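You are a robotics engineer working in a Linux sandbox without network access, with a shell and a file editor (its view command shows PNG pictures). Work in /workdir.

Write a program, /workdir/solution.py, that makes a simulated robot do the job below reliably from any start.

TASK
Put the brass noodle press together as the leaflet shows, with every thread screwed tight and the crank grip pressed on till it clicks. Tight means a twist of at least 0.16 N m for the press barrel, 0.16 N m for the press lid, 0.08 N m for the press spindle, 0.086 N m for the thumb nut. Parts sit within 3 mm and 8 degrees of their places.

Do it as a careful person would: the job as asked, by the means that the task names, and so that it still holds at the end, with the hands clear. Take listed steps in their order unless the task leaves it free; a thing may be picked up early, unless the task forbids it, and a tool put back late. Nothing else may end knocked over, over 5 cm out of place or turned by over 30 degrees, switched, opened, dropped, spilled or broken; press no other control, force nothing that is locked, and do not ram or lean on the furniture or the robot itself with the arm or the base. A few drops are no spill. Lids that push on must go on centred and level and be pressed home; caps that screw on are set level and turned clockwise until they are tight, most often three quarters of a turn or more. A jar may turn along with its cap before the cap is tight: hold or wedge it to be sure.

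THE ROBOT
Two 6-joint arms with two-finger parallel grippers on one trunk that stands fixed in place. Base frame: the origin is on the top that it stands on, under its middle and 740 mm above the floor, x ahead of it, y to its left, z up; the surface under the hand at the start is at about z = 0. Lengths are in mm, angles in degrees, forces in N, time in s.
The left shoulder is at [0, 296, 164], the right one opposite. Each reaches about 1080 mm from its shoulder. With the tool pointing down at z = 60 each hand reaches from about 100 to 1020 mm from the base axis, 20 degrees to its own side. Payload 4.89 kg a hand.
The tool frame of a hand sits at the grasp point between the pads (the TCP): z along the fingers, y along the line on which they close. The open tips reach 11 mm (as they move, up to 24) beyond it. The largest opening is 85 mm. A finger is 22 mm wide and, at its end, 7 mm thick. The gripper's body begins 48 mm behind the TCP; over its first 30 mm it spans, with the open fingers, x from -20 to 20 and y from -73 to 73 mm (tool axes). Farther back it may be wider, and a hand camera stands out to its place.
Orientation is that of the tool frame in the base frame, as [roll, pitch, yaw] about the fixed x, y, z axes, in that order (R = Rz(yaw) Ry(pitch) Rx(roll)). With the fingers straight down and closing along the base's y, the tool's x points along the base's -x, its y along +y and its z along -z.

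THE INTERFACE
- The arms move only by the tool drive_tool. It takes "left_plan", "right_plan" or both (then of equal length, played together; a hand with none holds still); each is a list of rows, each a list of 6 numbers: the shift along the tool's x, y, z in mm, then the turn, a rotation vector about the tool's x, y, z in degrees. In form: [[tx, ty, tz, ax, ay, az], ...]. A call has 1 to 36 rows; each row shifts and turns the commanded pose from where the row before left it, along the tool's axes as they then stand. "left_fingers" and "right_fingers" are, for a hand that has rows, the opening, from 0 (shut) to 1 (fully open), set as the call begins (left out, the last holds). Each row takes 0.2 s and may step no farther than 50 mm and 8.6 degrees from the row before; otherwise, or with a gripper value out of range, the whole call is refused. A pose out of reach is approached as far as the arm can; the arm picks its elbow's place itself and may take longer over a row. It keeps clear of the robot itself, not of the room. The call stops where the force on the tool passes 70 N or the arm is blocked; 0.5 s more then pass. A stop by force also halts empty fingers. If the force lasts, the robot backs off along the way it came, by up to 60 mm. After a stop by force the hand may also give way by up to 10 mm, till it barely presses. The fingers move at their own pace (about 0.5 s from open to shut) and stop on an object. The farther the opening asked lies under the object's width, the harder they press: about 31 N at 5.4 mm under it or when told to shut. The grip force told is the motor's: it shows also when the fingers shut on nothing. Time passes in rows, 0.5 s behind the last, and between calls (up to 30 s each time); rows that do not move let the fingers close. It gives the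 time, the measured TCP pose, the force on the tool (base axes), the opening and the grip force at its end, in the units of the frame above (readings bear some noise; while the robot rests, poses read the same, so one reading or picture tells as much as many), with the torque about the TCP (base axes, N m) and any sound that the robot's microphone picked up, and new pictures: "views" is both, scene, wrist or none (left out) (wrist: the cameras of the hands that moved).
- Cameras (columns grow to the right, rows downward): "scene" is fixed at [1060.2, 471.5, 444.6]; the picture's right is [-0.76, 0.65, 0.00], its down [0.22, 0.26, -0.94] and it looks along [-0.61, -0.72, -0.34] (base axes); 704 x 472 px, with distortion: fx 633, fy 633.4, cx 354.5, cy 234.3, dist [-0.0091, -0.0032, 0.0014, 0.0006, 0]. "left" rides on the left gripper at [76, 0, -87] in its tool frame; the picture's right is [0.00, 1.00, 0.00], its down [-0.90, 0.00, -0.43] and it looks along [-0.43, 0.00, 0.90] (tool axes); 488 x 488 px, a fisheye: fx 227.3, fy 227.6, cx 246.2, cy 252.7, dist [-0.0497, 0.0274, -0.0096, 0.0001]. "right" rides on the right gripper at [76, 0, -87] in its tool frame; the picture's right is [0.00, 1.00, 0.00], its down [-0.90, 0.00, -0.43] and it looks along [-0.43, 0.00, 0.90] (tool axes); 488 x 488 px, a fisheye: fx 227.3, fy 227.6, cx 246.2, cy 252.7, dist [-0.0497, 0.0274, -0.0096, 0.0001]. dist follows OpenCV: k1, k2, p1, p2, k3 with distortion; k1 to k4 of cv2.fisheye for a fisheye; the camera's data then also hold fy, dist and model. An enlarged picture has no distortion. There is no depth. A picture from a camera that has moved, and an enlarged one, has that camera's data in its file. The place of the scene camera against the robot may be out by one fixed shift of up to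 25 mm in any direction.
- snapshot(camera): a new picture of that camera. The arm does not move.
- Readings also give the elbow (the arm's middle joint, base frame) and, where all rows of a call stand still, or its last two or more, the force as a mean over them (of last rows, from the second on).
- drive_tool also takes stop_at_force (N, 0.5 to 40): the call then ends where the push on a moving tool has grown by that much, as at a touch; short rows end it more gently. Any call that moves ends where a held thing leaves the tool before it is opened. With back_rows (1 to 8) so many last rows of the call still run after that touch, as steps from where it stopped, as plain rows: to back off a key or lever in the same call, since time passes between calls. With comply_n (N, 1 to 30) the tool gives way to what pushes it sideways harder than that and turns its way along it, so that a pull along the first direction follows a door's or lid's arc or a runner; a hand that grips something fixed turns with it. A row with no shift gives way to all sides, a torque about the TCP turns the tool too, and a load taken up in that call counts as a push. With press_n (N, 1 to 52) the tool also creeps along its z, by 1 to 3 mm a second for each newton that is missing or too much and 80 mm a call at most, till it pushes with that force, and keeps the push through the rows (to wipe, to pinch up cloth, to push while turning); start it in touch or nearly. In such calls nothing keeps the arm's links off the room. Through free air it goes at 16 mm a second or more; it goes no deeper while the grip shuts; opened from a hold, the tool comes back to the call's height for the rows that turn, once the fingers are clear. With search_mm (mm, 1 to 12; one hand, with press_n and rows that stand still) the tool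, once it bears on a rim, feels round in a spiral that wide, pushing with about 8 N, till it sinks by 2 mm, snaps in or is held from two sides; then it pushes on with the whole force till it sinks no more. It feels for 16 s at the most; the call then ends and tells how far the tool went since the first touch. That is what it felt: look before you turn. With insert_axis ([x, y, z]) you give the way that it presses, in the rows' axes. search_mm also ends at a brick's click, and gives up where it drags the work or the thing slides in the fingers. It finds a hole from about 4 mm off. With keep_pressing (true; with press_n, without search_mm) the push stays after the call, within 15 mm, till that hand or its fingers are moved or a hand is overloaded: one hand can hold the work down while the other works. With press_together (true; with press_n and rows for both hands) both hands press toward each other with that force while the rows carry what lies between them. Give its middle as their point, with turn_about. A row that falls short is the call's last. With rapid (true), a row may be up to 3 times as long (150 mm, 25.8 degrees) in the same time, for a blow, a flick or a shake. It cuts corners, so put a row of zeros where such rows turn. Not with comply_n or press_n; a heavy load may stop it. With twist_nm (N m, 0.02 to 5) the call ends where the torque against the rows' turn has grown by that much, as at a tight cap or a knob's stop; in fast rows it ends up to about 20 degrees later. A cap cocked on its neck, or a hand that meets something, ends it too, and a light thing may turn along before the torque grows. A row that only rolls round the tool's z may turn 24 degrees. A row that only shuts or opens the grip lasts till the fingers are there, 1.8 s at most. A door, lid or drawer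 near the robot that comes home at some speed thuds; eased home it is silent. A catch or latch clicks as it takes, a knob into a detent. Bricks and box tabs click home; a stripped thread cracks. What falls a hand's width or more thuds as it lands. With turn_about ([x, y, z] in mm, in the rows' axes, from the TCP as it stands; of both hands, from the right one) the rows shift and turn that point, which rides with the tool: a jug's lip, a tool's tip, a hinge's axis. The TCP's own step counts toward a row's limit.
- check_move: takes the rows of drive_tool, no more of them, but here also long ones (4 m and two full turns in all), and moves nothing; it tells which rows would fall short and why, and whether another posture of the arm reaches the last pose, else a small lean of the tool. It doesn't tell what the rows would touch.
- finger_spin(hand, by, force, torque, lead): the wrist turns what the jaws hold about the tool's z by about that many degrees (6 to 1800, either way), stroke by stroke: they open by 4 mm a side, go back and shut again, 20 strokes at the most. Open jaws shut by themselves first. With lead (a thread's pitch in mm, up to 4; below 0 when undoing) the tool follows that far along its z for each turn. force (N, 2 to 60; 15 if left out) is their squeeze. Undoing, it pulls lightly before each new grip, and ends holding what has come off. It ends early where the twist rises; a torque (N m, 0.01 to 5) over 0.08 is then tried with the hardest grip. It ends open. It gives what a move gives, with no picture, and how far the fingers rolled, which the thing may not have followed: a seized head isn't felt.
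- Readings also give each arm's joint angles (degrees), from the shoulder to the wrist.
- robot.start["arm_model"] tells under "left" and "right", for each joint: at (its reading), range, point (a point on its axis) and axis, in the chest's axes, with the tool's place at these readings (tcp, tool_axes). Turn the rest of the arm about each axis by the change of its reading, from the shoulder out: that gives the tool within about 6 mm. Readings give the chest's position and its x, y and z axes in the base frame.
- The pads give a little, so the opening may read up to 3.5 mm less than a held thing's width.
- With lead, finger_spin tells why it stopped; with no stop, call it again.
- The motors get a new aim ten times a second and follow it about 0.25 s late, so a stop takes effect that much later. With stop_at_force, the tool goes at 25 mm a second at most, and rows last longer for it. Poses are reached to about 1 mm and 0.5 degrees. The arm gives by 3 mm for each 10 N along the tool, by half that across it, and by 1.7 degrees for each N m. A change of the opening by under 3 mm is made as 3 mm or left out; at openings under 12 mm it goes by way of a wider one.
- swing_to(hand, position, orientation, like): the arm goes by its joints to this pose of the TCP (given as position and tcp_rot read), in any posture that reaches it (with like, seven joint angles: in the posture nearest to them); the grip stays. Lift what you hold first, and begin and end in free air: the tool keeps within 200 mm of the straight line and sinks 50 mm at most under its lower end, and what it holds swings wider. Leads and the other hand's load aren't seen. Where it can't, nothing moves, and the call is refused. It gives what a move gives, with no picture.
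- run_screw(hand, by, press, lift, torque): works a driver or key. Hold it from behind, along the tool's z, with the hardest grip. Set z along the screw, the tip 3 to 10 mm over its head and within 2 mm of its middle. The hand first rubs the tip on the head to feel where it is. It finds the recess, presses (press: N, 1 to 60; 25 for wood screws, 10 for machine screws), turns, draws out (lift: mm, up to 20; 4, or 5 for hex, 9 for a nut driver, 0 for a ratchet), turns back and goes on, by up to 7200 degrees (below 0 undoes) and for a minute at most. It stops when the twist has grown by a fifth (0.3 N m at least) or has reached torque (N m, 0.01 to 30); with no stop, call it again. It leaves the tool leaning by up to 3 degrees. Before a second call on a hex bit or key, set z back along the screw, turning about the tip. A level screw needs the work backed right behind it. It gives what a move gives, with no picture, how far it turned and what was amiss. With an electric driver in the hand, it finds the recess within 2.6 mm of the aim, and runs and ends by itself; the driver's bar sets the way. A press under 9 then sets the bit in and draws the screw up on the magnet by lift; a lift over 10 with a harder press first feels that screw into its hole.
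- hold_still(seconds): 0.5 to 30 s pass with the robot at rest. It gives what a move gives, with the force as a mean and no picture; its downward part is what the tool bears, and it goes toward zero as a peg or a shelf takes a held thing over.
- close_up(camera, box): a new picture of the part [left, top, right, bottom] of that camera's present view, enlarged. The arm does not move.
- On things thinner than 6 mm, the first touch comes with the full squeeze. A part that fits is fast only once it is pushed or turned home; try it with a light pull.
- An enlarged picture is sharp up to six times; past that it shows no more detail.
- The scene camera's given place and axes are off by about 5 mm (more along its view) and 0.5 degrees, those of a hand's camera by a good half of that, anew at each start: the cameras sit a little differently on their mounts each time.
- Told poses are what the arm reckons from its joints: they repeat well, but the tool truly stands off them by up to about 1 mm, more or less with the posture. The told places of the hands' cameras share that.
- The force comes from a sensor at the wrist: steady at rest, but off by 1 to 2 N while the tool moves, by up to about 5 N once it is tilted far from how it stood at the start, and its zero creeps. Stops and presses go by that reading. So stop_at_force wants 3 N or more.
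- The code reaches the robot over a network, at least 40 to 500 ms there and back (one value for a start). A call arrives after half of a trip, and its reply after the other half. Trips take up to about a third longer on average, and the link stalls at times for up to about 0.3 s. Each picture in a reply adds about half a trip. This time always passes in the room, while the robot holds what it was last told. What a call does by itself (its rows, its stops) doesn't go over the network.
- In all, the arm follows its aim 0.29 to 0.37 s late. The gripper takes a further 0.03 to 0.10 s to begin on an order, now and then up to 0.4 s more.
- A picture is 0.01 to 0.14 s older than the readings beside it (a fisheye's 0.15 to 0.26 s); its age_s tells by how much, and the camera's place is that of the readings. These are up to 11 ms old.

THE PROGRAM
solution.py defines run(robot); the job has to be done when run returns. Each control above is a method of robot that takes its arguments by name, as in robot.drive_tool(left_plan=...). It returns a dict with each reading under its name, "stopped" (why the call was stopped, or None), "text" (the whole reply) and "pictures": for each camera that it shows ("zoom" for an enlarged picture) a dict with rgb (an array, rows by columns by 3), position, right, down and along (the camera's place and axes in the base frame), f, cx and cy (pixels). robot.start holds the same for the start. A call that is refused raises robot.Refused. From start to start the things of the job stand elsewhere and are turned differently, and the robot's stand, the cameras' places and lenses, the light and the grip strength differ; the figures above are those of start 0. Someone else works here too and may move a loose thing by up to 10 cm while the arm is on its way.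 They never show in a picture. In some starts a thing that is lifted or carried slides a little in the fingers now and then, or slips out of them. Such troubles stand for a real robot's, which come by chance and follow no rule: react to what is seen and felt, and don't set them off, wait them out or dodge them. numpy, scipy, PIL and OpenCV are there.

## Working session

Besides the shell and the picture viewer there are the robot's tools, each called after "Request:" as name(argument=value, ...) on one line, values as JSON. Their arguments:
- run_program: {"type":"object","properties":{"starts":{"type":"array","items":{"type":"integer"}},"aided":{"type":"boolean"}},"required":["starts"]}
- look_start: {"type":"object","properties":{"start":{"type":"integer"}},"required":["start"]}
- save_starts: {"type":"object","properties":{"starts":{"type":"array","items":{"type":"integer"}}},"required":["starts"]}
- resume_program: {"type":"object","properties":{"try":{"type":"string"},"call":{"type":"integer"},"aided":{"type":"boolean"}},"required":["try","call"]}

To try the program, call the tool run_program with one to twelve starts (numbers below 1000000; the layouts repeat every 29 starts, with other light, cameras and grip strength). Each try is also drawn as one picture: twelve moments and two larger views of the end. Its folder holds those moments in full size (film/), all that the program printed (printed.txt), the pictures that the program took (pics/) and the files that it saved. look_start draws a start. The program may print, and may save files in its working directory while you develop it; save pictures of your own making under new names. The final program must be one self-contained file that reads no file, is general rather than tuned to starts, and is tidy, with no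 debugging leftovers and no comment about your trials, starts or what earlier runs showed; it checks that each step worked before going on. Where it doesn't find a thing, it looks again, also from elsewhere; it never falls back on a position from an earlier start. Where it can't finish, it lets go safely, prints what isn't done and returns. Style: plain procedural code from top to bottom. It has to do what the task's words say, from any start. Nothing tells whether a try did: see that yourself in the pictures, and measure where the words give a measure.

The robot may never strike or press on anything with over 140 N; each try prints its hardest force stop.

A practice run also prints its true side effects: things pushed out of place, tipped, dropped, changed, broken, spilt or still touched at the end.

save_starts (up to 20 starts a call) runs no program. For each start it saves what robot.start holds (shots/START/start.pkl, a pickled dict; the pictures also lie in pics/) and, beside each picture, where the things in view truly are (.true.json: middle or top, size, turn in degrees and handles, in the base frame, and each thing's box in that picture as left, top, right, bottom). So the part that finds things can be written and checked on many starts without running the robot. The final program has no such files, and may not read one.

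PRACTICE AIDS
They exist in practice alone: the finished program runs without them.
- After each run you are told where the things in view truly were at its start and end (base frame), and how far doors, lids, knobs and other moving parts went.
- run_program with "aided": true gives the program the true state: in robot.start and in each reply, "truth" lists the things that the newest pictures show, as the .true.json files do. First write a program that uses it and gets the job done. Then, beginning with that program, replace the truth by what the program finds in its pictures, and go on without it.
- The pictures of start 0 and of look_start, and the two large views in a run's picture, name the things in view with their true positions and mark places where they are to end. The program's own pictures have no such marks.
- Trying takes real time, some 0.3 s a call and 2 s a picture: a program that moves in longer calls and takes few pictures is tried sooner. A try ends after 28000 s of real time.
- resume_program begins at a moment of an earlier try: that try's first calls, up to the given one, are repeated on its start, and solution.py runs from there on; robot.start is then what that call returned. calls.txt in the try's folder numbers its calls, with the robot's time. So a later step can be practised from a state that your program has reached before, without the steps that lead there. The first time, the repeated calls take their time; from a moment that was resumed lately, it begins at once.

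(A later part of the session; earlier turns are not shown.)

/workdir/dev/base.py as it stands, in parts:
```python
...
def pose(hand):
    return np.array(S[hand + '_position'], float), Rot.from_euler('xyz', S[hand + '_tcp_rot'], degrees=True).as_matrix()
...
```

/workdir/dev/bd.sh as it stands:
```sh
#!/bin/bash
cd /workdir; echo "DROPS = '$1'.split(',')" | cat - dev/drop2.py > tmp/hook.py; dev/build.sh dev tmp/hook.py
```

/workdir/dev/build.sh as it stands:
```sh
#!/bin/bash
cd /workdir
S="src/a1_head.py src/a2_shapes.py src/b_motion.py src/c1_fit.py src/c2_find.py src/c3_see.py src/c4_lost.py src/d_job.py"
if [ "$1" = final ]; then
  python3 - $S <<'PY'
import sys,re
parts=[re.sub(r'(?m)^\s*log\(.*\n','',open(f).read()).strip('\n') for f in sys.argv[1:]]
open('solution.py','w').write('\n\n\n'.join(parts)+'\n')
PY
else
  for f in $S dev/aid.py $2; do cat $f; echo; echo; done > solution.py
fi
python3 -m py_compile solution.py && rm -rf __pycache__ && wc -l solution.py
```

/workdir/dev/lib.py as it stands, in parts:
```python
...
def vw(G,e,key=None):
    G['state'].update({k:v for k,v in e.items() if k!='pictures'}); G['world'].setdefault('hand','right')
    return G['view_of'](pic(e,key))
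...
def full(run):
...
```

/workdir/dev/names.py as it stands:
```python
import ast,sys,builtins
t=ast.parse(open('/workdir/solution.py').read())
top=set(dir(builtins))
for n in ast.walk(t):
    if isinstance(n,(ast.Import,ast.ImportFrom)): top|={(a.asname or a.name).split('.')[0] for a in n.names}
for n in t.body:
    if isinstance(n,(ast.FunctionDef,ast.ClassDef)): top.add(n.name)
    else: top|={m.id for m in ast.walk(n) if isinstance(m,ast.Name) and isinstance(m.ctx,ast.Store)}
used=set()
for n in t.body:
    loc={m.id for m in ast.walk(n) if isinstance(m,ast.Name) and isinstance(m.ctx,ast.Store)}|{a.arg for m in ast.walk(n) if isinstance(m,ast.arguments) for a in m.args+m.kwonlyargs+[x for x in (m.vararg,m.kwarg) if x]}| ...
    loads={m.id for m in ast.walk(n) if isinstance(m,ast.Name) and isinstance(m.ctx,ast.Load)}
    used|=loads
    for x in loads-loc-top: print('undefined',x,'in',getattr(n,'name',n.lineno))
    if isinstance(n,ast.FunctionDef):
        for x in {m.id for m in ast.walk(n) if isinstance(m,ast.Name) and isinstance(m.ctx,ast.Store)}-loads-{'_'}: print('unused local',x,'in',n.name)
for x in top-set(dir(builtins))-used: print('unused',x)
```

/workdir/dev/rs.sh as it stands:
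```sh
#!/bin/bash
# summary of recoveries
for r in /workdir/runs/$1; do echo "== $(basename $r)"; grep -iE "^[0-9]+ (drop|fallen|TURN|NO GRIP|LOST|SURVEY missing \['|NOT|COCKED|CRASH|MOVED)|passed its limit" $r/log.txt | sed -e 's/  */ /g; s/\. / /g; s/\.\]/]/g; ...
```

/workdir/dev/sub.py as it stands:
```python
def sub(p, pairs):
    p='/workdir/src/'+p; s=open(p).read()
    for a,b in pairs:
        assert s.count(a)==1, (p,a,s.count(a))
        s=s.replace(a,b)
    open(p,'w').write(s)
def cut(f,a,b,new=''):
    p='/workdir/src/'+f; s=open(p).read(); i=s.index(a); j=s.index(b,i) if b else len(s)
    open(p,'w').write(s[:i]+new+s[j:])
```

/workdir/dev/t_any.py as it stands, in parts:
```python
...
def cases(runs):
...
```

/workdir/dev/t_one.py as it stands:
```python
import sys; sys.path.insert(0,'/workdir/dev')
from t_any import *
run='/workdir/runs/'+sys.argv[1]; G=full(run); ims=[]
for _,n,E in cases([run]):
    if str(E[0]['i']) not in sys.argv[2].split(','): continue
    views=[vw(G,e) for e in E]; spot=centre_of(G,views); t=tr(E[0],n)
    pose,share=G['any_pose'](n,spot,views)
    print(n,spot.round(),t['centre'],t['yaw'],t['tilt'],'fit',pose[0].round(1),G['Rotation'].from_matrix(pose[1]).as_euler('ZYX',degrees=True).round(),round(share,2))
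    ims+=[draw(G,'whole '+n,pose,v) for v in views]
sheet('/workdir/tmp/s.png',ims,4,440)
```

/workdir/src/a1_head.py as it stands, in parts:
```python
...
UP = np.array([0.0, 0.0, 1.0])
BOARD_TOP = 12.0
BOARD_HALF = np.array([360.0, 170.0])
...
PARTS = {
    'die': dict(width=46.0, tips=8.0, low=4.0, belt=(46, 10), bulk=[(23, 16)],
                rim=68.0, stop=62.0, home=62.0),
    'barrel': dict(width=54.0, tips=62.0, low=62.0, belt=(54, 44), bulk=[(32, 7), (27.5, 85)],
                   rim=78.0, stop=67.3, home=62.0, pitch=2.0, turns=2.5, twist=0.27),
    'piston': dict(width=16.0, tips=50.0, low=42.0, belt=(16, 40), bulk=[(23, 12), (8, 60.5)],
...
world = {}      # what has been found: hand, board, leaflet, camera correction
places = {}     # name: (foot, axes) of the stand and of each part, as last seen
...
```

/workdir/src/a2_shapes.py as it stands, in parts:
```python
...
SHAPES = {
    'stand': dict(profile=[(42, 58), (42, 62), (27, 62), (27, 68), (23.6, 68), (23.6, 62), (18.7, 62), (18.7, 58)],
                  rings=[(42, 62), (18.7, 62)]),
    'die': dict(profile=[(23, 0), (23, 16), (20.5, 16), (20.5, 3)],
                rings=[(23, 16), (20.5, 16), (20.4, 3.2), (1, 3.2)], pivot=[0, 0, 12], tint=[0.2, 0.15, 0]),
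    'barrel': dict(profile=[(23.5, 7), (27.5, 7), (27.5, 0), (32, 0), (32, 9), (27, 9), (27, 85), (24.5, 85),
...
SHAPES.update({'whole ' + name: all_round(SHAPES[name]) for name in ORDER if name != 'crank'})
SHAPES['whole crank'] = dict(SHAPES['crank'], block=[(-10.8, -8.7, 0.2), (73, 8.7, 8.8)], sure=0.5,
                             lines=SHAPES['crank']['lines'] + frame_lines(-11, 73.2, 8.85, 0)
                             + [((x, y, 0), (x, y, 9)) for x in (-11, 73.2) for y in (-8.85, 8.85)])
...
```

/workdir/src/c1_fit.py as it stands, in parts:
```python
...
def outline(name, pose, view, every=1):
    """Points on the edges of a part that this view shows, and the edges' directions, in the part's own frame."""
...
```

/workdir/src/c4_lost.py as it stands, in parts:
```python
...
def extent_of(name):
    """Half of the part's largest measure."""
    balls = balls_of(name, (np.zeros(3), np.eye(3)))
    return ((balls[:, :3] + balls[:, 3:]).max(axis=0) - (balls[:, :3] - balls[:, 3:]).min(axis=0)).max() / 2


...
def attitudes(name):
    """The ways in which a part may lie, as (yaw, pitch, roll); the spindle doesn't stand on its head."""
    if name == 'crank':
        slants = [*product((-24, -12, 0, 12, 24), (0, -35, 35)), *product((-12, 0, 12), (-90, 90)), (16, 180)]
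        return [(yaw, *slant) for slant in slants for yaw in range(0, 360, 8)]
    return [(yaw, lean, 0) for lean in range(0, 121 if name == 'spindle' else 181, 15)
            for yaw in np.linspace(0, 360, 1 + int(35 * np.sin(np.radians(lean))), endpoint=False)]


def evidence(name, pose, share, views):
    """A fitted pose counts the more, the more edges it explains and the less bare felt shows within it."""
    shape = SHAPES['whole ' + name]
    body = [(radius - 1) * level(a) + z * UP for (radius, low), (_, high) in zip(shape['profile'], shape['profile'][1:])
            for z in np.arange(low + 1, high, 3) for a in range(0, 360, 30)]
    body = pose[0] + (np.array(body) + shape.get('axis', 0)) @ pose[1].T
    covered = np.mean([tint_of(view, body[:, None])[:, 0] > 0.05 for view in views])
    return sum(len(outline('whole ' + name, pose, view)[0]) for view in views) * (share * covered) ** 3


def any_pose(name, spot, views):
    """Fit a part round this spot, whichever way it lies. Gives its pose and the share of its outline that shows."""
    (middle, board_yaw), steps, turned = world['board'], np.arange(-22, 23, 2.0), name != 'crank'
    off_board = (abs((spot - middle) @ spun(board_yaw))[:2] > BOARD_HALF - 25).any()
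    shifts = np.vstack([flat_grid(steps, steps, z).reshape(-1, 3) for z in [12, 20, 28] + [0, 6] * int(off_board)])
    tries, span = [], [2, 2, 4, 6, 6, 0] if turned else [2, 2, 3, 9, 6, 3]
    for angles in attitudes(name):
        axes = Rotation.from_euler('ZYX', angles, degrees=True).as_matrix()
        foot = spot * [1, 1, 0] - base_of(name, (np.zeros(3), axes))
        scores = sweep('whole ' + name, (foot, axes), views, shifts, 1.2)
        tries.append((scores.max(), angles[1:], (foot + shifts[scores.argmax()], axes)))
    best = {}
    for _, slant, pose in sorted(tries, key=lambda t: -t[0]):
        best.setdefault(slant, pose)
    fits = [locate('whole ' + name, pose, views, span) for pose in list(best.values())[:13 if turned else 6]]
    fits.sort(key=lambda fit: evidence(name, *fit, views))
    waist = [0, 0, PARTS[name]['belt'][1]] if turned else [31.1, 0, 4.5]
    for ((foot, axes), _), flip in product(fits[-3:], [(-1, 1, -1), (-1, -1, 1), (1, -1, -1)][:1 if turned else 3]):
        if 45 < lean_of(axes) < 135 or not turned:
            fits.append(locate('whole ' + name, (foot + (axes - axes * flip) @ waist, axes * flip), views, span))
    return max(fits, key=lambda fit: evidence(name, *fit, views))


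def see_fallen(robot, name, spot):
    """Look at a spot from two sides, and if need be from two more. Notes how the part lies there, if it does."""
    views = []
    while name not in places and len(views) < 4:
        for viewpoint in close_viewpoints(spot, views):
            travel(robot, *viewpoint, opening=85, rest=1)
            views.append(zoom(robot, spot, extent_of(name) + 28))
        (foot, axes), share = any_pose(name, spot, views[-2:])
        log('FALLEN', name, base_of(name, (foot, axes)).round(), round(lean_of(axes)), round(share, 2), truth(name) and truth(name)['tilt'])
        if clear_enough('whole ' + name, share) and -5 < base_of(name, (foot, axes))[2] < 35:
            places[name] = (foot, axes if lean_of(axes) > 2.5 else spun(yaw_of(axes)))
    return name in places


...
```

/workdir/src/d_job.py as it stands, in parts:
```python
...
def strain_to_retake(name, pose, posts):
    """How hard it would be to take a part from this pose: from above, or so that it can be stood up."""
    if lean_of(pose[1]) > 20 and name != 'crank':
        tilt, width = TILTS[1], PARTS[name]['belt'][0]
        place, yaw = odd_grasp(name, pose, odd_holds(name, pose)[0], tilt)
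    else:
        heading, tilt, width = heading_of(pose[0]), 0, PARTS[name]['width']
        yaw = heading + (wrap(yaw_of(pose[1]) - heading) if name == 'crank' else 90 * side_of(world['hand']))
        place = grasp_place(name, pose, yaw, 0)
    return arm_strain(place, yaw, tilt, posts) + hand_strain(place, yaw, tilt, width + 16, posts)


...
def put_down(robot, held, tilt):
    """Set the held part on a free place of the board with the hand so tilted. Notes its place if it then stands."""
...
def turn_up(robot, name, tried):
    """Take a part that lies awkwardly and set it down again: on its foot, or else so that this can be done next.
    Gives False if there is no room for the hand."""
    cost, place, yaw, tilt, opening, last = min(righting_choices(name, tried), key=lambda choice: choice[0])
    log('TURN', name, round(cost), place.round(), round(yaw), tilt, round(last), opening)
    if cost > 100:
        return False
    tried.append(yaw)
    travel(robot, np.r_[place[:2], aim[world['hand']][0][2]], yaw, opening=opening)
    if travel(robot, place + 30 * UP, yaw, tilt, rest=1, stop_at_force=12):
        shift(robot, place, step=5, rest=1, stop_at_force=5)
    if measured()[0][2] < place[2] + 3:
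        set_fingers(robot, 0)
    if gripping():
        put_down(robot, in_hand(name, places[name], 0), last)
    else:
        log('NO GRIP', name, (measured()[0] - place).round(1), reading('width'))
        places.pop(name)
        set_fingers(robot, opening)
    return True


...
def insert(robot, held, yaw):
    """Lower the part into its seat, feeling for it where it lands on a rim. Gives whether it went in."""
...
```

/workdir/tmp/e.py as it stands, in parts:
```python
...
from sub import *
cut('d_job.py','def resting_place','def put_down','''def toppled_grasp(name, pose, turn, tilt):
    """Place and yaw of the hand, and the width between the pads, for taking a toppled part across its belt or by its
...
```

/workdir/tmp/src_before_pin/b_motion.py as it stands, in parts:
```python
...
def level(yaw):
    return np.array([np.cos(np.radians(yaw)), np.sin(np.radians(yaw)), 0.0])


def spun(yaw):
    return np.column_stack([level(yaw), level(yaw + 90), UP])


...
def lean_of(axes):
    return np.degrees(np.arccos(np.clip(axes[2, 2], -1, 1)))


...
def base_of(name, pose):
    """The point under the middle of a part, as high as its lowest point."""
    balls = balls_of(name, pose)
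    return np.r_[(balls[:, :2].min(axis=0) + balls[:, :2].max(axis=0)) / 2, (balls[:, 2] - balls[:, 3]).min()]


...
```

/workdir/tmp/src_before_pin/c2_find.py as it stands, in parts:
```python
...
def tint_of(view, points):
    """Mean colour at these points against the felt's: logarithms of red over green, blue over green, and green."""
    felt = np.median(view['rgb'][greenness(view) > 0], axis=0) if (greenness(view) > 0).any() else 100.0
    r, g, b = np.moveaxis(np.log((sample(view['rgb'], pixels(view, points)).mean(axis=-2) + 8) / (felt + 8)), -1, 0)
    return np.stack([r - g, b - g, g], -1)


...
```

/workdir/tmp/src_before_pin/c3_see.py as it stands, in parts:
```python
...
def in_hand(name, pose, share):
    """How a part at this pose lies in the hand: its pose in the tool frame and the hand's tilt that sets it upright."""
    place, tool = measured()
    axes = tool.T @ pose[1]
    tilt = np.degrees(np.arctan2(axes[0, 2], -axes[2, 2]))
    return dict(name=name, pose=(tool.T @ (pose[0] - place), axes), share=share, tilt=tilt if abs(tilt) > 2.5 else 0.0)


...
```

```bash
cd /workdir && python3 - <<'EOF'
import sys; sys.path.insert(0,'dev')
from sub import *
sub('c4_lost.py',[("""    waist = [0, 0, PARTS[name]['belt'][1]] if turned else [31.1, 0, 4.5]
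""","""    waist, span = ([0, 0, PARTS[name]['belt'][1]], span) if turned else ([31.1, 0, 4.5], [5, 4, 6, 12, 1.5, 1.5])
""")])
sub('a2_shapes.py',[(", sure=0.5,\n",", sure=0.53,\n")])
EOF
python3 dev/t_one.py 026_start10 247; dev/bd.sh 'crank*6'
```

```text
crank [544. -88.  58.] [532.0, -102.0, 21.0] 85.0 90 fit [ 545.3 -134.1   20.6] [ 85.  -0. -90.] 0.59
1737 solution.py
```

Request:
run_program(starts=[3,10,16,17], aided=true)

```text
start 3: the program ran to its end; ended at 1290 s after 519 calls; force stops 0; side effects: press crank was dropped, not set down; picture: runs/027_start3/film.png
truly, at the start (base frame, mm): noodle die middle [402.0, -228.0, 20.0], turned -162.0 degrees; press piston middle [724.0, -361.0, 42.0], turned -167.0 degrees; press crank middle [635.0, 31.0, 36.0], turned 90.0 degrees; press barrel middle [643.0, -295.0, 55.0], turned -77.0 degrees; press lid middle [478.0, -418.0, 26.0], turned -134.0 degrees; press spindle middle [436.0, 125.0, 42.0], turned -166.0 degrees; thumb nut middle [598.0, 112.0, 20.0], turned 3.0 degrees; crank grip middle [581.0, 1.0, 32.0], turned 90.0 degrees; tambi press leaflet middle [215.0, -136.0, 133.0], turned 83.0 degrees; press stand middle [565.0, -160.0, 40.0], turned 90.0 degrees; tambi press work board middle [555.0, -160.0, 20.0], turned 90.0 degrees; maize cup middle [280.0, -680.0, 168.0], turned -90.0 degrees
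truly, at the end (base frame, mm): noodle die middle [565.0, -160.0, 75.0], turned -158.0 degrees; press piston middle [565.0, -163.0, 113.0], turned -152.0 degrees; press crank middle [435.0, -321.0, 50.0], turned 88.0 degrees; press barrel middle [565.0, -163.0, 110.0], turned -86.0 degrees; press lid middle [565.0, -167.0, 156.0], turned 34.0 degrees; press spindle middle [565.0, -169.0, 174.0], turned -91.0 degrees; thumb nut middle [598.0, 112.0, 20.0], turned 3.0 degrees; crank grip middle [581.0, 1.0, 32.0], turned 90.0 degrees; press stand middle [565.0, -158.0, 45.0], turned 90.0 degrees; tambi press work board middle [555.0, -160.0, 20.0], turned 90.0 degrees
1279 SURVEY missing ['crank']
Not fitted: crank, nut, grip

start 10: the program ran to its end; ended at 1043 s after 415 calls; force stops 0; side effects: none; picture: runs/027_start10/film.png
truly, at the start (base frame, mm): noodle die middle [433.0, -559.0, 20.0], turned 159.0 degrees; press piston middle [484.0, -356.0, 42.0], turned -137.0 degrees; press crank middle [585.0, -19.0, 36.0], turned 90.0 degrees; press barrel middle [665.0, -365.0, 55.0], turned -51.0 degrees; press lid middle [374.0, -327.0, 26.0], turned -109.0 degrees; press spindle middle [509.0, 105.0, 42.0], turned -87.0 degrees; thumb nut middle [531.0, -34.0, 20.0], turned -171.0 degrees; crank grip middle [485.0, 51.0, 32.0], turned 5.0 degrees; tambi press leaflet middle [210.0, -163.0, 133.0], turned 93.0 degrees; press stand middle [515.0, -210.0, 40.0], turned 90.0 degrees; tambi press work board middle [505.0, -210.0, 20.0], turned 90.0 degrees
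truly, at the end (base frame, mm): noodle die middle [516.0, -211.0, 70.0], turned -179.0 degrees; press piston middle [516.0, -211.0, 108.0], turned -119.0 degrees; press crank middle [378.0, 31.0, 21.0], turned -72.0 degrees; press barrel middle [515.0, -210.0, 105.0], turned -60.0 degrees; press lid middle [515.0, -210.0, 152.0], turned 64.0 degrees; press spindle middle [515.0, -210.0, 170.0], turned -1.0 degrees; thumb nut middle [531.0, -34.0, 20.0], turned -171.0 degrees; crank grip middle [485.0, 51.0, 32.0], turned 5.0 degrees; tambi press leaflet middle [216.0, -165.0, 133.0], turned 95.0 degrees; press stand middle [515.0, -210.0, 40.0], turned 90.0 degrees; tambi press work board middle [505.0, -210.0, 20.0], turned 90.0 degrees
Not fitted: crank, nut, grip

start 16: the program ran to its end; ended at 2959 s after 1011 calls; force stops 0; side effects: press crank was dropped, not set down; picture: runs/027_start16/film.png
truly, at the start (base frame, mm): noodle die middle [600.0, -276.0, 20.0], turned -2.0 degrees; press piston middle [688.0, -391.0, 42.0], turned -64.0 degrees; press crank middle [635.0, 31.0, 36.0], turned 90.0 degrees; press barrel middle [693.0, -99.0, 55.0], turned 124.0 degrees; press lid middle [685.0, -201.0, 26.0], turned 100.0 degrees; press spindle middle [532.0, -46.0, 42.0], turned 167.0 degrees; thumb nut middle [564.0, 41.0, 20.0], turned -85.0 degrees; crank grip middle [504.0, 111.0, 32.0], turned 16.0 degrees; press stand middle [565.0, -160.0, 40.0], turned 90.0 degrees; tambi press work board middle [555.0, -160.0, 20.0], turned 90.0 degrees; tambi press leaflet middle [218.0, -136.0, 133.0], turned 87.0 degrees; maize cup middle [280.0, -680.0, 168.0], turned -90.0 degrees
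truly, at the end (base frame, mm): noodle die middle [566.0, -160.0, 70.0], turned 86.0 degrees; press piston middle [566.0, -160.0, 108.0], turned -44.0 degrees; press crank middle [566.0, -129.0, 194.0], turned 89.0 degrees; press barrel middle [566.0, -160.0, 105.0], turned 99.0 degrees; press lid middle [566.0, -160.0, 151.0], turned -87.0 degrees; press spindle middle [566.0, -160.0, 170.0], turned -90.0 degrees; thumb nut middle [566.0, -160.0, 196.0], turned 41.0 degrees; crank grip middle [567.0, -96.0, 208.0], turned -3.0 degrees; press stand middle [566.0, -160.0, 40.0], turned 90.0 degrees; tambi press work board middle [555.0, -160.0, 20.0], turned 90.0 degrees; tambi press leaflet middle [232.0, -146.0, 133.0], turned 100.0 degrees
The press is assembled.

start 17: the program ran to its end; ended at 1611 s after 619 calls; force stops 0; side effects: press crank was dropped, not set down; picture: runs/027_start17/film.png
truly, at the start (base frame, mm): noodle die middle [437.0, -213.0, 20.0], turned 38.0 degrees; press piston middle [697.0, -422.0, 42.0], turned 135.0 degrees; press crank middle [635.0, 31.0, 36.0], turned 90.0 degrees; press barrel middle [435.0, -367.0, 55.0], turned 8.0 degrees; press lid middle [535.0, -339.0, 26.0], turned -155.0 degrees; press spindle middle [696.0, -144.0, 42.0], turned -6.0 degrees; thumb nut middle [545.0, 14.0, 20.0], turned 126.0 degrees; crank grip middle [613.0, 119.0, 32.0], turned 111.0 degrees; press stand middle [565.0, -160.0, 40.0], turned 90.0 degrees; tambi press work board middle [555.0, -160.0, 20.0], turned 90.0 degrees
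truly, at the end (base frame, mm): noodle die middle [565.0, -160.0, 70.0], turned 41.0 degrees; press piston middle [565.0, -161.0, 108.0], turned 161.0 degrees; press crank middle [499.0, -69.0, 24.0], turned -89.0 degrees; press barrel middle [565.0, -160.0, 105.0], turned 10.0 degrees; press lid middle [565.0, -160.0, 151.0], turned 27.0 degrees; press spindle middle [565.0, -160.0, 170.0], turned 88.0 degrees; thumb nut middle [545.0, 14.0, 20.0], turned 126.0 degrees; crank grip middle [613.0, 119.0, 32.0], turned 111.0 degrees; press stand middle [565.0, -160.0, 40.0], turned 89.0 degrees; tambi press work board middle [555.0, -160.0, 20.0], turned 90.0 degrees
1604 SURVEY missing ['crank']
Not fitted: crank, nut, grip
```

```bash
cd /workdir && dev/rs.sh '027_*' 330
```

```text
== 027_start10

drop crank [552 -126 211] | fallen [540 -105 11] 90 0.65 90 | turn 34 [523 -68 39] -10 -35 55 13.0
drop crank [505 -188 212] | fallen [489 -94 11] 90 0.64 90 | turn 58 [488 -90 42] -70 -5 -5 25.0 | fallen [386 34 11] 89 0.62 90 | turn 52 [383 -1 42] 20 5 5 23.0 | fallen [387 34 11] 89 0.6 90 | turn 62 [381 -2 42] 199 5 5 23.0 | fallen [387 34 11] 89 0.58 90 | turn 74 [384 -1 42] 19 5 5 23.0 | fallen [388 34 11] 89 0.57 90 | t

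== 027_start16

drop crank [574 -144 212] | fallen [600 -43 10] 90 0.61 90 | turn 56 [597 -21 41] 82 5 5 25.0 | fallen [557 -338 11] 93 0.48 90 | fallen [557 -338 11] 93 0.62 90 | turn 66 [551 -335 41] -98 -5 -5 25.0 | fallen [526 -338 11] 89 0.67 90 | turn 78 [523 -316 42] 82 5 5 25.0 | fallen [526 -337 10] 91 0.63 90 | turn 89 [521 -334 41] -
drop crank [559 -180 211] | fallen [673 -83 11] 89 0.61 90 | turn 47 [663 -112 42] -40 -5 -5 23.0 | fallen [465 -339 10] 91 0.61 90 | turn 54 [455 -368 41] 140 5 5 23.0 | fallen [465 -339 11] 91 0.54 90 | turn 67 [455 -368 42] -40 -5 -5 23.0 | fallen [465 -339 10] 91 0.61 90 | turn 77 [454 -368 41] 139 5 5 23.0 | fallen [466 -33
drop crank [523 -63 212] | fallen [475 -75 10] 0 0.73 0 | turn 4 [450 -95 53] 30 5 5 23.0
drop crank [537 -186 212] | fallen [400 -151 6] 5 0.64 0
drop crank [530 -167 211] | fallen [344 -321 16] 161 0.41 90 | fallen [338 -317 18] 166 0.44 90 | fallen [424 -31 9] 90 0.54 90 | turn 43 [412 -2 43] 13 5 5 23.0 | fallen [436 53 10] 90 0.6 90 | turn 54 [422 81 41] 193 5 5 23.0 | fallen [439 53 12] 101 0.52 90 | fallen [436 52 11] 90 0.6 90 | turn 66 [425 81 41] 13 5 5 23.0 | fa
drop crank [551 -129 211] | fallen [558 -80 9] 152 0.46 114 | fallen [557 -84 12] 113 0.65 114 | turn 68 [564 -61 46] -108 -5 -5 25.0 | fallen [555 -336 11] 95 0.55 90 | turn 67 [562 -314 42] 72 5 5 25.0 | fallen [555 -337 11] 96 0.56 90 | turn 82 [562 -314 42] 71 5 5 25.0 | fallen [557 -338 9] 85 0.54 90 | turn 85 [564 -316 40]

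== 027_start17

drop crank [616 -42 165] | fallen [640 -13 10] 92 0.56 90 | turn 56 [619 -31 42] 24 -5 -5 25.0 | fallen [438 81 11] 91 0.58 90 | turn 8 [456 111 39] -66 -35 55 23.0 | turn 1 [443 101 38] 71 5 5 34.0
drop crank [538 -116 211] | fallen [513 -136 13] 157 0.42 111 | fallen [530 -101 17] 100 0.54 111 | turn 30 [562 -79 53] -89 -45 55 23.0 | no crank [1 0.2 0.8] 0.0 | fallen [530 -102 12] 146 0.7 146 | turn 78 [506 -106 54] 3 -15 55 34.0 | fallen [415 38 10] 0 0.52 0 | fallen [415 38 10] 0 0.69 0 | turn 1 [434 48 38] 28 5 5 34.0
drop crank [527 -108 212] | fallen [533 -76 5] 168 0.77 12 | turn 53 [541 -42 35] -102 -45 55 34.0 | fallen [427 28 12] 163 0.72 163 | turn 45 [429 37 40] 76 -35 55 34.0 | fallen [445 115 11] 0 0.63 0 | turn 4 [455 148 54] 30 5 5 23.0 | no crank [-0.3 0.4 0 ] 0.0 | fallen [441 28 -10] 179 0.77 0 | fallen [440 27 10] 0 0.68 0
drop crank [461 -38 139] | fallen [368 -21 -0] 92 0.61 92 | turn 46 [335 -18 29] 81 25 25 23.0 | fallen [439 92 12] 90 0.51 90 | fallen [439 92 11] 90 0.56 90 | turn 12 [402 75 39] 80 -35 55 23.0 | turn 1 [458 78 38] -11 5 5 34.0
drop crank [539 -98 212] | fallen [528 -72 12] 11 0.68 11 | turn 12 [520 -53 41] -67 -5 5 34.0
drop crank [552 -136 212] | fallen [511 -68 13] 102 0.43 121 | fallen [503 -76 39] 160 0.43 121 | SURVEY missing ['crank']

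== 027_start3

drop crank [589 -110 212] | fallen [555 -101 5] 171 0.55 174 | turn 44 [537 -74 56] -57 -35 55 34.0 | fallen [454 62 10] 1 0.72 0
drop crank [487 -26 192] | fallen [483 36 10] 91 0.66 90 | turn 9 [443 47 38] -65 -35 55 23.0
drop crank [530 -67 212] | fallen [521 -32 11] 0 0.74 0 | turn 5 [519 2 53] 30 5 5 23.0
drop crank [543 -122 212] | fallen [531 -98 33] 84 0.55 85 | turn 8 [549 -68 66] -65 -35 49 23.0
drop crank [540 -126 212] | fallen [521 -97 12] 175 0.7 175 | turn 49 [528 -88 58] -129 -35 55 34.0 | no crank [0.3 0.1 3.3] 34.4 | fallen [520 -97 12] 176 0.77 175 | turn 61 [500 -123 58] 51 -35 55 24.0 | fallen [374 -368 23] 83 0.34 108 | fallen [375 -327 17] 100 0.37 108 | fallen [345 -349 5] 155 0.38 108 | fallen [353 -325 1
```

```bash
cd /workdir && python3 - <<'EOF'
import sys; sys.path.insert(0,'dev')
from sub import *
sub('d_job.py',[("    if lean_of(pose[1]) > 20 and name != 'crank':\n","    if lean_of(pose[1]) > 20:\n"),
("""        put_down(robot, in_hand(name, places[name], 0), last)
""","""        put_down(robot, in_hand(name, places[name], 0), last)
        if name in places:
            tried.clear()
""")])
sub('c4_lost.py',[("""        slants = [*product((-24, -12, 0, 12, 24), (0, -35, 35)), *product((-12, 0, 12), (-90, 90)), (16, 180)]
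        return [(yaw, *slant) for slant in slants for yaw in range(0, 360, 8)]
""","""        slants = [*product((-14, 0, 14), (0, -35, 35, -90, 90, -120, 120)), *product((0, 16), (150, 180, 210))]
        return [(yaw, *slant) for slant in slants for yaw in range(0, 360, 8)]
""")])
EOF
cat > tmp/t1.py <<'EOF'
import sys; sys.path.insert(0,'/workdir/dev')
from t_any import *
run='/workdir/runs/027_start10'; G=full(run); R=G['Rotation']; P=G['places']
for o in G['ORDER'][:5]: P[o]=(np.r_[G['world']['target'][:2],G['PARTS'][o]['home']],np.eye(3))
P['nut']=(np.array([531,-34,12.]),np.eye(3)); P['grip']=(np.array([485,51,12.]),np.eye(3))
for xy in ((386,34),(440,90),(600,80),(500,-400)):
  out=[]
  for yaw in range(0,360,30):
    ax=R.from_euler('ZYX',[yaw,0,90],degrees=True).as_matrix(); foot=np.r_[xy,12]-G['base_of']('crank',(np.zeros(3),ax)); P['crank']=(foot,ax)
    c=min(G['righting_choices']('crank',[]),key=lambda c:c[0])
    out.append('%d:%.0f%s/%.0f'%(yaw,c[0],'R' if abs(c[3]-c[5])>60 else '',G['strain_to_retake']('crank',P['crank'],G['obstacles']('crank'))))
  print(xy,*out)
EOF
python3 tmp/t1.py; grep -E "rest |put down" runs/027_start10/log.txt | head -5 | cut -c1-110
```

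```text
(386, 34) 0:10R/139 30:8R/318 60:9R/114 90:11R/87 120:8R/13 150:8R/0 180:8R/0 210:8R/21 240:44/95 270:43/103 300:43/188 330:33R/106
(440, 90) 0:52/147 30:44/792 60:18R/135 90:8R/71 120:43/102 150:8R/94 180:8R/0 210:8R/1 240:11R/60 270:43/109 300:42R/171 330:56/137
(600, 80) 0:44/663 30:44/82 60:44/89 90:43/694 120:43/1132 150:43/897 180:8R/135 210:8R/1 240:7R/16 270:46/270 300:46/393 330:43/556
(500, -400) 0:45/115 30:45/110 60:44/93 90:47/97 120:24R/61 150:44/536 180:24R/566 210:7R/59 240:57/538 270:57/1044 300:55/760 330:50/113
60 rest die 15.4 [ 383. -227.   36.] 99 45 from 76 45
70 put down die [-0.2  0.2  0.9] 0
116 rest barrel 10.5 [ 623. -326.   95.] 117 25 from 117 25
124 put down barrel [ 0.4 -0.   0.6] 0
502 rest crank 7.2 [411. 123.  47.] -10 55 from -10 -35
```

```bash
cd /workdir && dev/bd.sh 'crank*3'
```

```text
1739 solution.py
```

Request:
run_program(starts=[10,16,4,7], aided=true)

```text
start 10: the program ran to its end; ended at 1004 s after 448 calls; force stops 0; side effects: press crank was dropped, not set down; picture: runs/028_start10/film.png
truly, at the start (base frame, mm): noodle die middle [433.0, -559.0, 20.0], turned 159.0 degrees; press piston middle [484.0, -356.0, 42.0], turned -137.0 degrees; press crank middle [585.0, -19.0, 36.0], turned 90.0 degrees; press barrel middle [665.0, -365.0, 55.0], turned -51.0 degrees; press lid middle [374.0, -327.0, 26.0], turned -109.0 degrees; press spindle middle [509.0, 105.0, 42.0], turned -87.0 degrees; thumb nut middle [531.0, -34.0, 20.0], turned -171.0 degrees; crank grip middle [485.0, 51.0, 32.0], turned 5.0 degrees; tambi press leaflet middle [210.0, -163.0, 133.0], turned 93.0 degrees; press stand middle [515.0, -210.0, 40.0], turned 90.0 degrees; tambi press work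 board middle [505.0, -210.0, 20.0], turned 90.0 degrees
truly, at the end (base frame, mm): noodle die middle [515.0, -209.0, 70.0], turned -179.0 degrees; press piston middle [515.0, -209.0, 108.0], turned -119.0 degrees; press crank middle [516.0, -179.0, 194.0], turned 88.0 degrees; press barrel middle [515.0, -210.0, 105.0], turned -59.0 degrees; press lid middle [515.0, -210.0, 152.0], turned 66.0 degrees; press spindle middle [515.0, -210.0, 170.0], turned -2.0 degrees; thumb nut middle [515.0, -210.0, 196.0], turned -93.0 degrees; crank grip middle [517.0, -146.0, 208.0], turned -30.0 degrees; press stand middle [515.0, -210.0, 40.0], turned 90.0 degrees; tambi press work board middle [505.0, -210.0, 20.0], turned 90.0 degrees; tambi press leaflet middle [216.0, -165.0, 133.0], turned 95.0 degrees
The press is assembled.

start 16: the program ran to its end; ended at 978 s after 445 calls; force stops 0; side effects: press crank was dropped, not set down; picture: runs/028_start16/film.png
truly, at the start (base frame, mm): noodle die middle [600.0, -276.0, 20.0], turned -2.0 degrees; press piston middle [688.0, -391.0, 42.0], turned -64.0 degrees; press crank middle [635.0, 31.0, 36.0], turned 90.0 degrees; press barrel middle [693.0, -99.0, 55.0], turned 124.0 degrees; press lid middle [685.0, -201.0, 26.0], turned 100.0 degrees; press spindle middle [532.0, -46.0, 42.0], turned 167.0 degrees; thumb nut middle [564.0, 41.0, 20.0], turned -85.0 degrees; crank grip middle [504.0, 111.0, 32.0], turned 16.0 degrees; press stand middle [565.0, -160.0, 40.0], turned 90.0 degrees; tambi press work board middle [555.0, -160.0, 20.0], turned 90.0 degrees; tambi press leaflet middle [218.0, -136.0, 133.0], turned 87.0 degrees; maize cup middle [280.0, -680.0, 168.0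], turned -90.0 degrees
truly, at the end (base frame, mm): noodle die middle [566.0, -160.0, 70.0], turned 85.0 degrees; press piston middle [566.0, -160.0, 108.0], turned -44.0 degrees; press crank middle [566.0, -129.0, 194.0], turned 89.0 degrees; press barrel middle [566.0, -161.0, 105.0], turned 99.0 degrees; press lid middle [566.0, -161.0, 151.0], turned -88.0 degrees; press spindle middle [566.0, -161.0, 170.0], turned -91.0 degrees; thumb nut middle [566.0, -161.0, 196.0], turned 44.0 degrees; crank grip middle [567.0, -97.0, 208.0], turned -3.0 degrees; press stand middle [566.0, -161.0, 40.0], turned 90.0 degrees; tambi press work board middle [555.0, -160.0, 20.0], turned 90.0 degrees; tambi press leaflet middle [221.0, -137.0, 133.0], turned 88.0 degrees
The press is assembled.

start 4: the program ran to its end; ended at 672 s after 313 calls; force stops 0; side effects: none; picture: runs/028_start4/film.png
truly, at the start (base frame, mm): noodle die middle [618.0, -409.0, 20.0], turned -134.0 degrees; press piston middle [721.0, -377.0, 42.0], turned -5.0 degrees; press crank middle [635.0, 31.0, 36.0], turned 90.0 degrees; press barrel middle [560.0, -284.0, 55.0], turned -159.0 degrees; press lid middle [446.0, -365.0, 26.0], turned -8.0 degrees; press spindle middle [676.0, -126.0, 42.0], turned 88.0 degrees; thumb nut middle [532.0, 99.0, 20.0], turned -150.0 degrees; crank grip middle [574.0, 98.0, 32.0], turned 1.0 degrees; maize cup middle [280.0, -680.0, 168.0], turned -90.0 degrees; press stand middle [565.0, -160.0, 40.0], turned 90.0 degrees; tambi press work board middle [555.0, -160.0, 20.0], turned 90.0 degrees; tambi press leaflet middle [253.0, -131.0, 133.0], turned 86.0 degrees
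truly, at the end (base frame, mm): noodle die middle [565.0, -160.0, 70.0], turned -108.0 degrees; press piston middle [565.0, -160.0, 108.0], turned 16.0 degrees; press crank middle [435.0, 61.0, 55.0], turned -91.0 degrees; press barrel middle [565.0, -160.0, 105.0], turned -169.0 degrees; press lid middle [565.0, -160.0, 151.0], turned 170.0 degrees; press spindle middle [565.0, -160.0, 170.0], turned -92.0 degrees; thumb nut middle [532.0, 99.0, 20.0], turned -150.0 degrees; crank grip middle [574.0, 98.0, 32.0], turned 1.0 degrees; press stand middle [565.0, -160.0, 40.0], turned 90.0 degrees; tambi press work board middle [555.0, -160.0, 20.0], turned 90.0 degrees
662 SURVEY missing ['crank']
Not fitted: crank, nut, grip

start 7: the program ran to its end; ended at 630 s after 304 calls; force stops 0; side effects: press crank on the floor; press crank was dropped, not set down; picture: runs/028_start7/film.png
truly, at the start (base frame, mm): noodle die middle [520.0, -334.0, 20.0], turned -18.0 degrees; press piston middle [703.0, -209.0, 42.0], turned -53.0 degrees; press crank middle [635.0, 31.0, 36.0], turned 90.0 degrees; press barrel middle [437.0, -412.0, 55.0], turned 94.0 degrees; press lid middle [697.0, -333.0, 26.0], turned 171.0 degrees; press spindle middle [649.0, 138.0, 42.0], turned 180.0 degrees; thumb nut middle [499.0, 102.0, 20.0], turned -21.0 degrees; crank grip middle [583.0, 19.0, 32.0], turned 123.0 degrees; press stand middle [565.0, -160.0, 40.0], turned 90.0 degrees; tambi press work board middle [555.0, -160.0, 20.0], turned 90.0 degrees
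truly, at the end (base frame, mm): noodle die middle [565.0, -159.0, 70.0], turned 2.0 degrees; press piston middle [565.0, -159.0, 108.0], turned -47.0 degrees; press crank middle [1064.0, -413.0, -731.0], turned 134.0 degrees; press barrel middle [565.0, -160.0, 105.0], turned 103.0 degrees; press lid middle [565.0, -160.0, 151.0], turned -14.0 degrees; press spindle middle [565.0, -160.0, 170.0], turned -91.0 degrees; thumb nut middle [499.0, 102.0, 20.0], turned -21.0 degrees; crank grip middle [583.0, 19.0, 32.0], turned 123.0 degrees; press stand middle [565.0, -160.0, 40.0], turned 90.0 degrees; tambi press work board middle [555.0, -160.0, 20.0], turned 90.0 degrees
617 SURVEY missing ['crank']
Not fitted: crank, nut, grip
```

```bash
cd /workdir && dev/rs.sh '028_*' 330
```

```text
== 028_start10

drop crank [575 -71 150] | fallen [576 -35 12] 10 0.7 11
drop crank [523 -193 211] | fallen [574 43 11] 92 0.62 90 | turn 44 [589 71 41] -13 5 5 23.0 | fallen [386 34 11] 91 0.5 90 | fallen [386 34 11] 89 0.64 90 | turn 8 [388 74 37] 41 45 -44 23.0
drop crank [492 -167 212] | fallen [480 -138 13] 19 0.77 19 | turn 7 [510 -121 57] 50 -5 -21 23.0 | moved [-2.4 3.4 0.5]

== 028_start16

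drop crank [599 -88 212] | fallen [582 -72 12] 11 0.81 11 | turn 3 [574 -53 41] -69 -5 5 34.0
drop crank [495 -268 165] | fallen [439 -250 11] 90 0.63 90 | turn 43 [412 -236 42] 43 5 5 23.0 | fallen [437 -339 10] 90 0.68 90 | turn 8 [457 -310 38] -68 -35 55 23.0
drop crank [529 -256 207] | fallen [494 -265 11] 1 0.76 0 | turn 1 [479 -273 38] 27 5 5 34.0

== 028_start4

drop crank [597 -90 211] | fallen [598 -63 4] 168 0.69 10 | turn 49 [598 -46 36] 89 55 -45 34.0 | fallen [740 67 -10] 90 0.37 90 | fallen [740 91 -3] 92 0.53 90 | SURVEY missing ['crank']

== 028_start7

drop crank [630 -10 206] | fallen [641 -10 11] 8 0.65 8
drop crank [573 -198 212] | SURVEY missing ['crank']
```

```bash
cd /workdir && python3 - <<'EOF'
import sys; sys.path.insert(0,'dev')
from sub import *
cut('c4_lost.py','def evidence','def any_pose','''def sunk(name, pose):
    """How far a part at this pose would reach into the board or the table."""
    (middle, yaw), base = world['board'], base_of(name, pose)
    on_board = (abs((base - middle) @ spun(yaw))[:2] < BOARD_HALF - extent_of(name)).all()
    return BOARD_TOP * on_board - base[2]


def evidence(name, pose, share, views):
    """A fitted pose counts the more, the more edges it explains, the less bare felt shows within it and the less
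    it sinks into the ground."""
    shape = SHAPES['whole ' + name]
    body = [(radius - 1) * level(a) + z * UP for (radius, low), (_, high) in zip(shape['profile'], shape['profile'][1:])
            for z in np.arange(low + 1, high, 3) for a in range(0, 360, 30)]
    body = pose[0] + (np.array(body) + shape.get('axis', 0)) @ pose[1].T
    covered = np.mean([tint_of(view, body[:, None])[:, 0] > 0.05 for view in views])
    edges = sum(len(outline('whole ' + name, pose, view)[0]) for view in views)
    return edges * (share * covered) ** 3 * np.exp(-max(0, sunk(name, pose) - 3) / 4)


''')
sub('c4_lost.py',[("and -5 < base_of(name, (foot, axes))[2] < 35:","and -35 < sunk(name, (foot, axes)) < 8:")])
EOF
cat > tmp/t2.py <<'EOF'
import sys; sys.path.insert(0,'/workdir/dev')
from t_any import *
for r in sys.argv[1:]:
    run='/workdir/runs/'+r.split(':')[0]; G=full(run)
    C=list(cases([run]))
    for k in r.split(':')[1].split(','):
        _,n,E=C[int(k)]; views=[vw(G,e) for e in E]; t=tr(E[0],n) or tr(E[1],n); spot=np.array(t['centre'])+[5,-5,0]
        fits=[]; ev=G.setdefault('_ev',G['evidence'])
        def e2(name,pose,share,views):
            v=ev(name,pose,share,views); fits.append((round(v,1),round(share,2),round(G['lean_of'](pose[1])),round(G['sunk'](name,pose)))); return v
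        G['evidence']=e2; G['any_pose'](n,spot,views)
        print(r,k,n,'true',t['tilt'],' | '.join('e%.0f s%.2f L%d d%d'%f for f in sorted(set(fits),reverse=True)[:4]),flush=True)
EOF
(timeout 560 python3 tmp/t2.py 028_start4:0 027_start3:0,3,4 > tmp/a1.txt 2>&1 &); timeout 560 python3 tmp/t2.py 027_start17:2,3,7,9,10 > tmp/a2.txt 2>&1; cat tmp/a1.txt tmp/a2.txt
```

```text
028_start4:0 0 crank true 10 e80 s0.63 L10 d0 | e42 s0.51 L8 d0 | e36 s0.47 L10 d0 | e36 s0.47 L11 d0
027_start3:0,3,4 0 crank true 174 e29 s0.52 L175 d4 | e29 s0.50 L176 d0 | e29 s0.50 L176 d0 | e23 s0.50 L176 d5
027_start3:0,3,4 3 crank true 0 e141 s0.75 L0 d1 | e33 s0.55 L0 d1 | e25 s0.42 L42 d-4 | e8 s0.35 L160 d-11
027_start3:0,3,4 4 crank true 85 e34 s0.49 L174 d-13 | e34 s0.45 L111 d-23 | e27 s0.48 L174 d-11 | e26 s0.41 L82 d-17
027_start17:2,3,7,9,10 2 crank true 111 e72 s0.59 L110 d-13 | e71 s0.59 L110 d-13 | e70 s0.60 L110 d-12 | e65 s0.60 L110 d-12
027_start17:2,3,7,9,10 3 crank true 111 e39 s0.47 L100 d-8 | e37 s0.47 L110 d-16 | e37 s0.47 L109 d-13 | e36 s0.47 L110 d-15
027_start17:2,3,7,9,10 7 crank true 12 e160 s0.76 L12 d0 | e76 s0.61 L7 d-5 | e56 s0.53 L12 d0 | e48 s0.79 L168 d7
027_start17:2,3,7,9,10 9 crank true 0 e19 s0.41 L2 d1 | e5 s0.28 L90 d0 | e4 s0.33 L22 d2 | e4 s0.40 L40 d-3
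027_start17:2,3,7,9,10 10 crank true 0 e116 s0.74 L0 d1 | e24 s0.55 L1 d1 | e15 s0.42 L13 d1 | e12 s0.42 L3 d-8
```

```bash
cd /workdir && dev/build.sh && python3 dev/names.py; cp -r src tmp/src_029
```

```text
1710 solution.py
```

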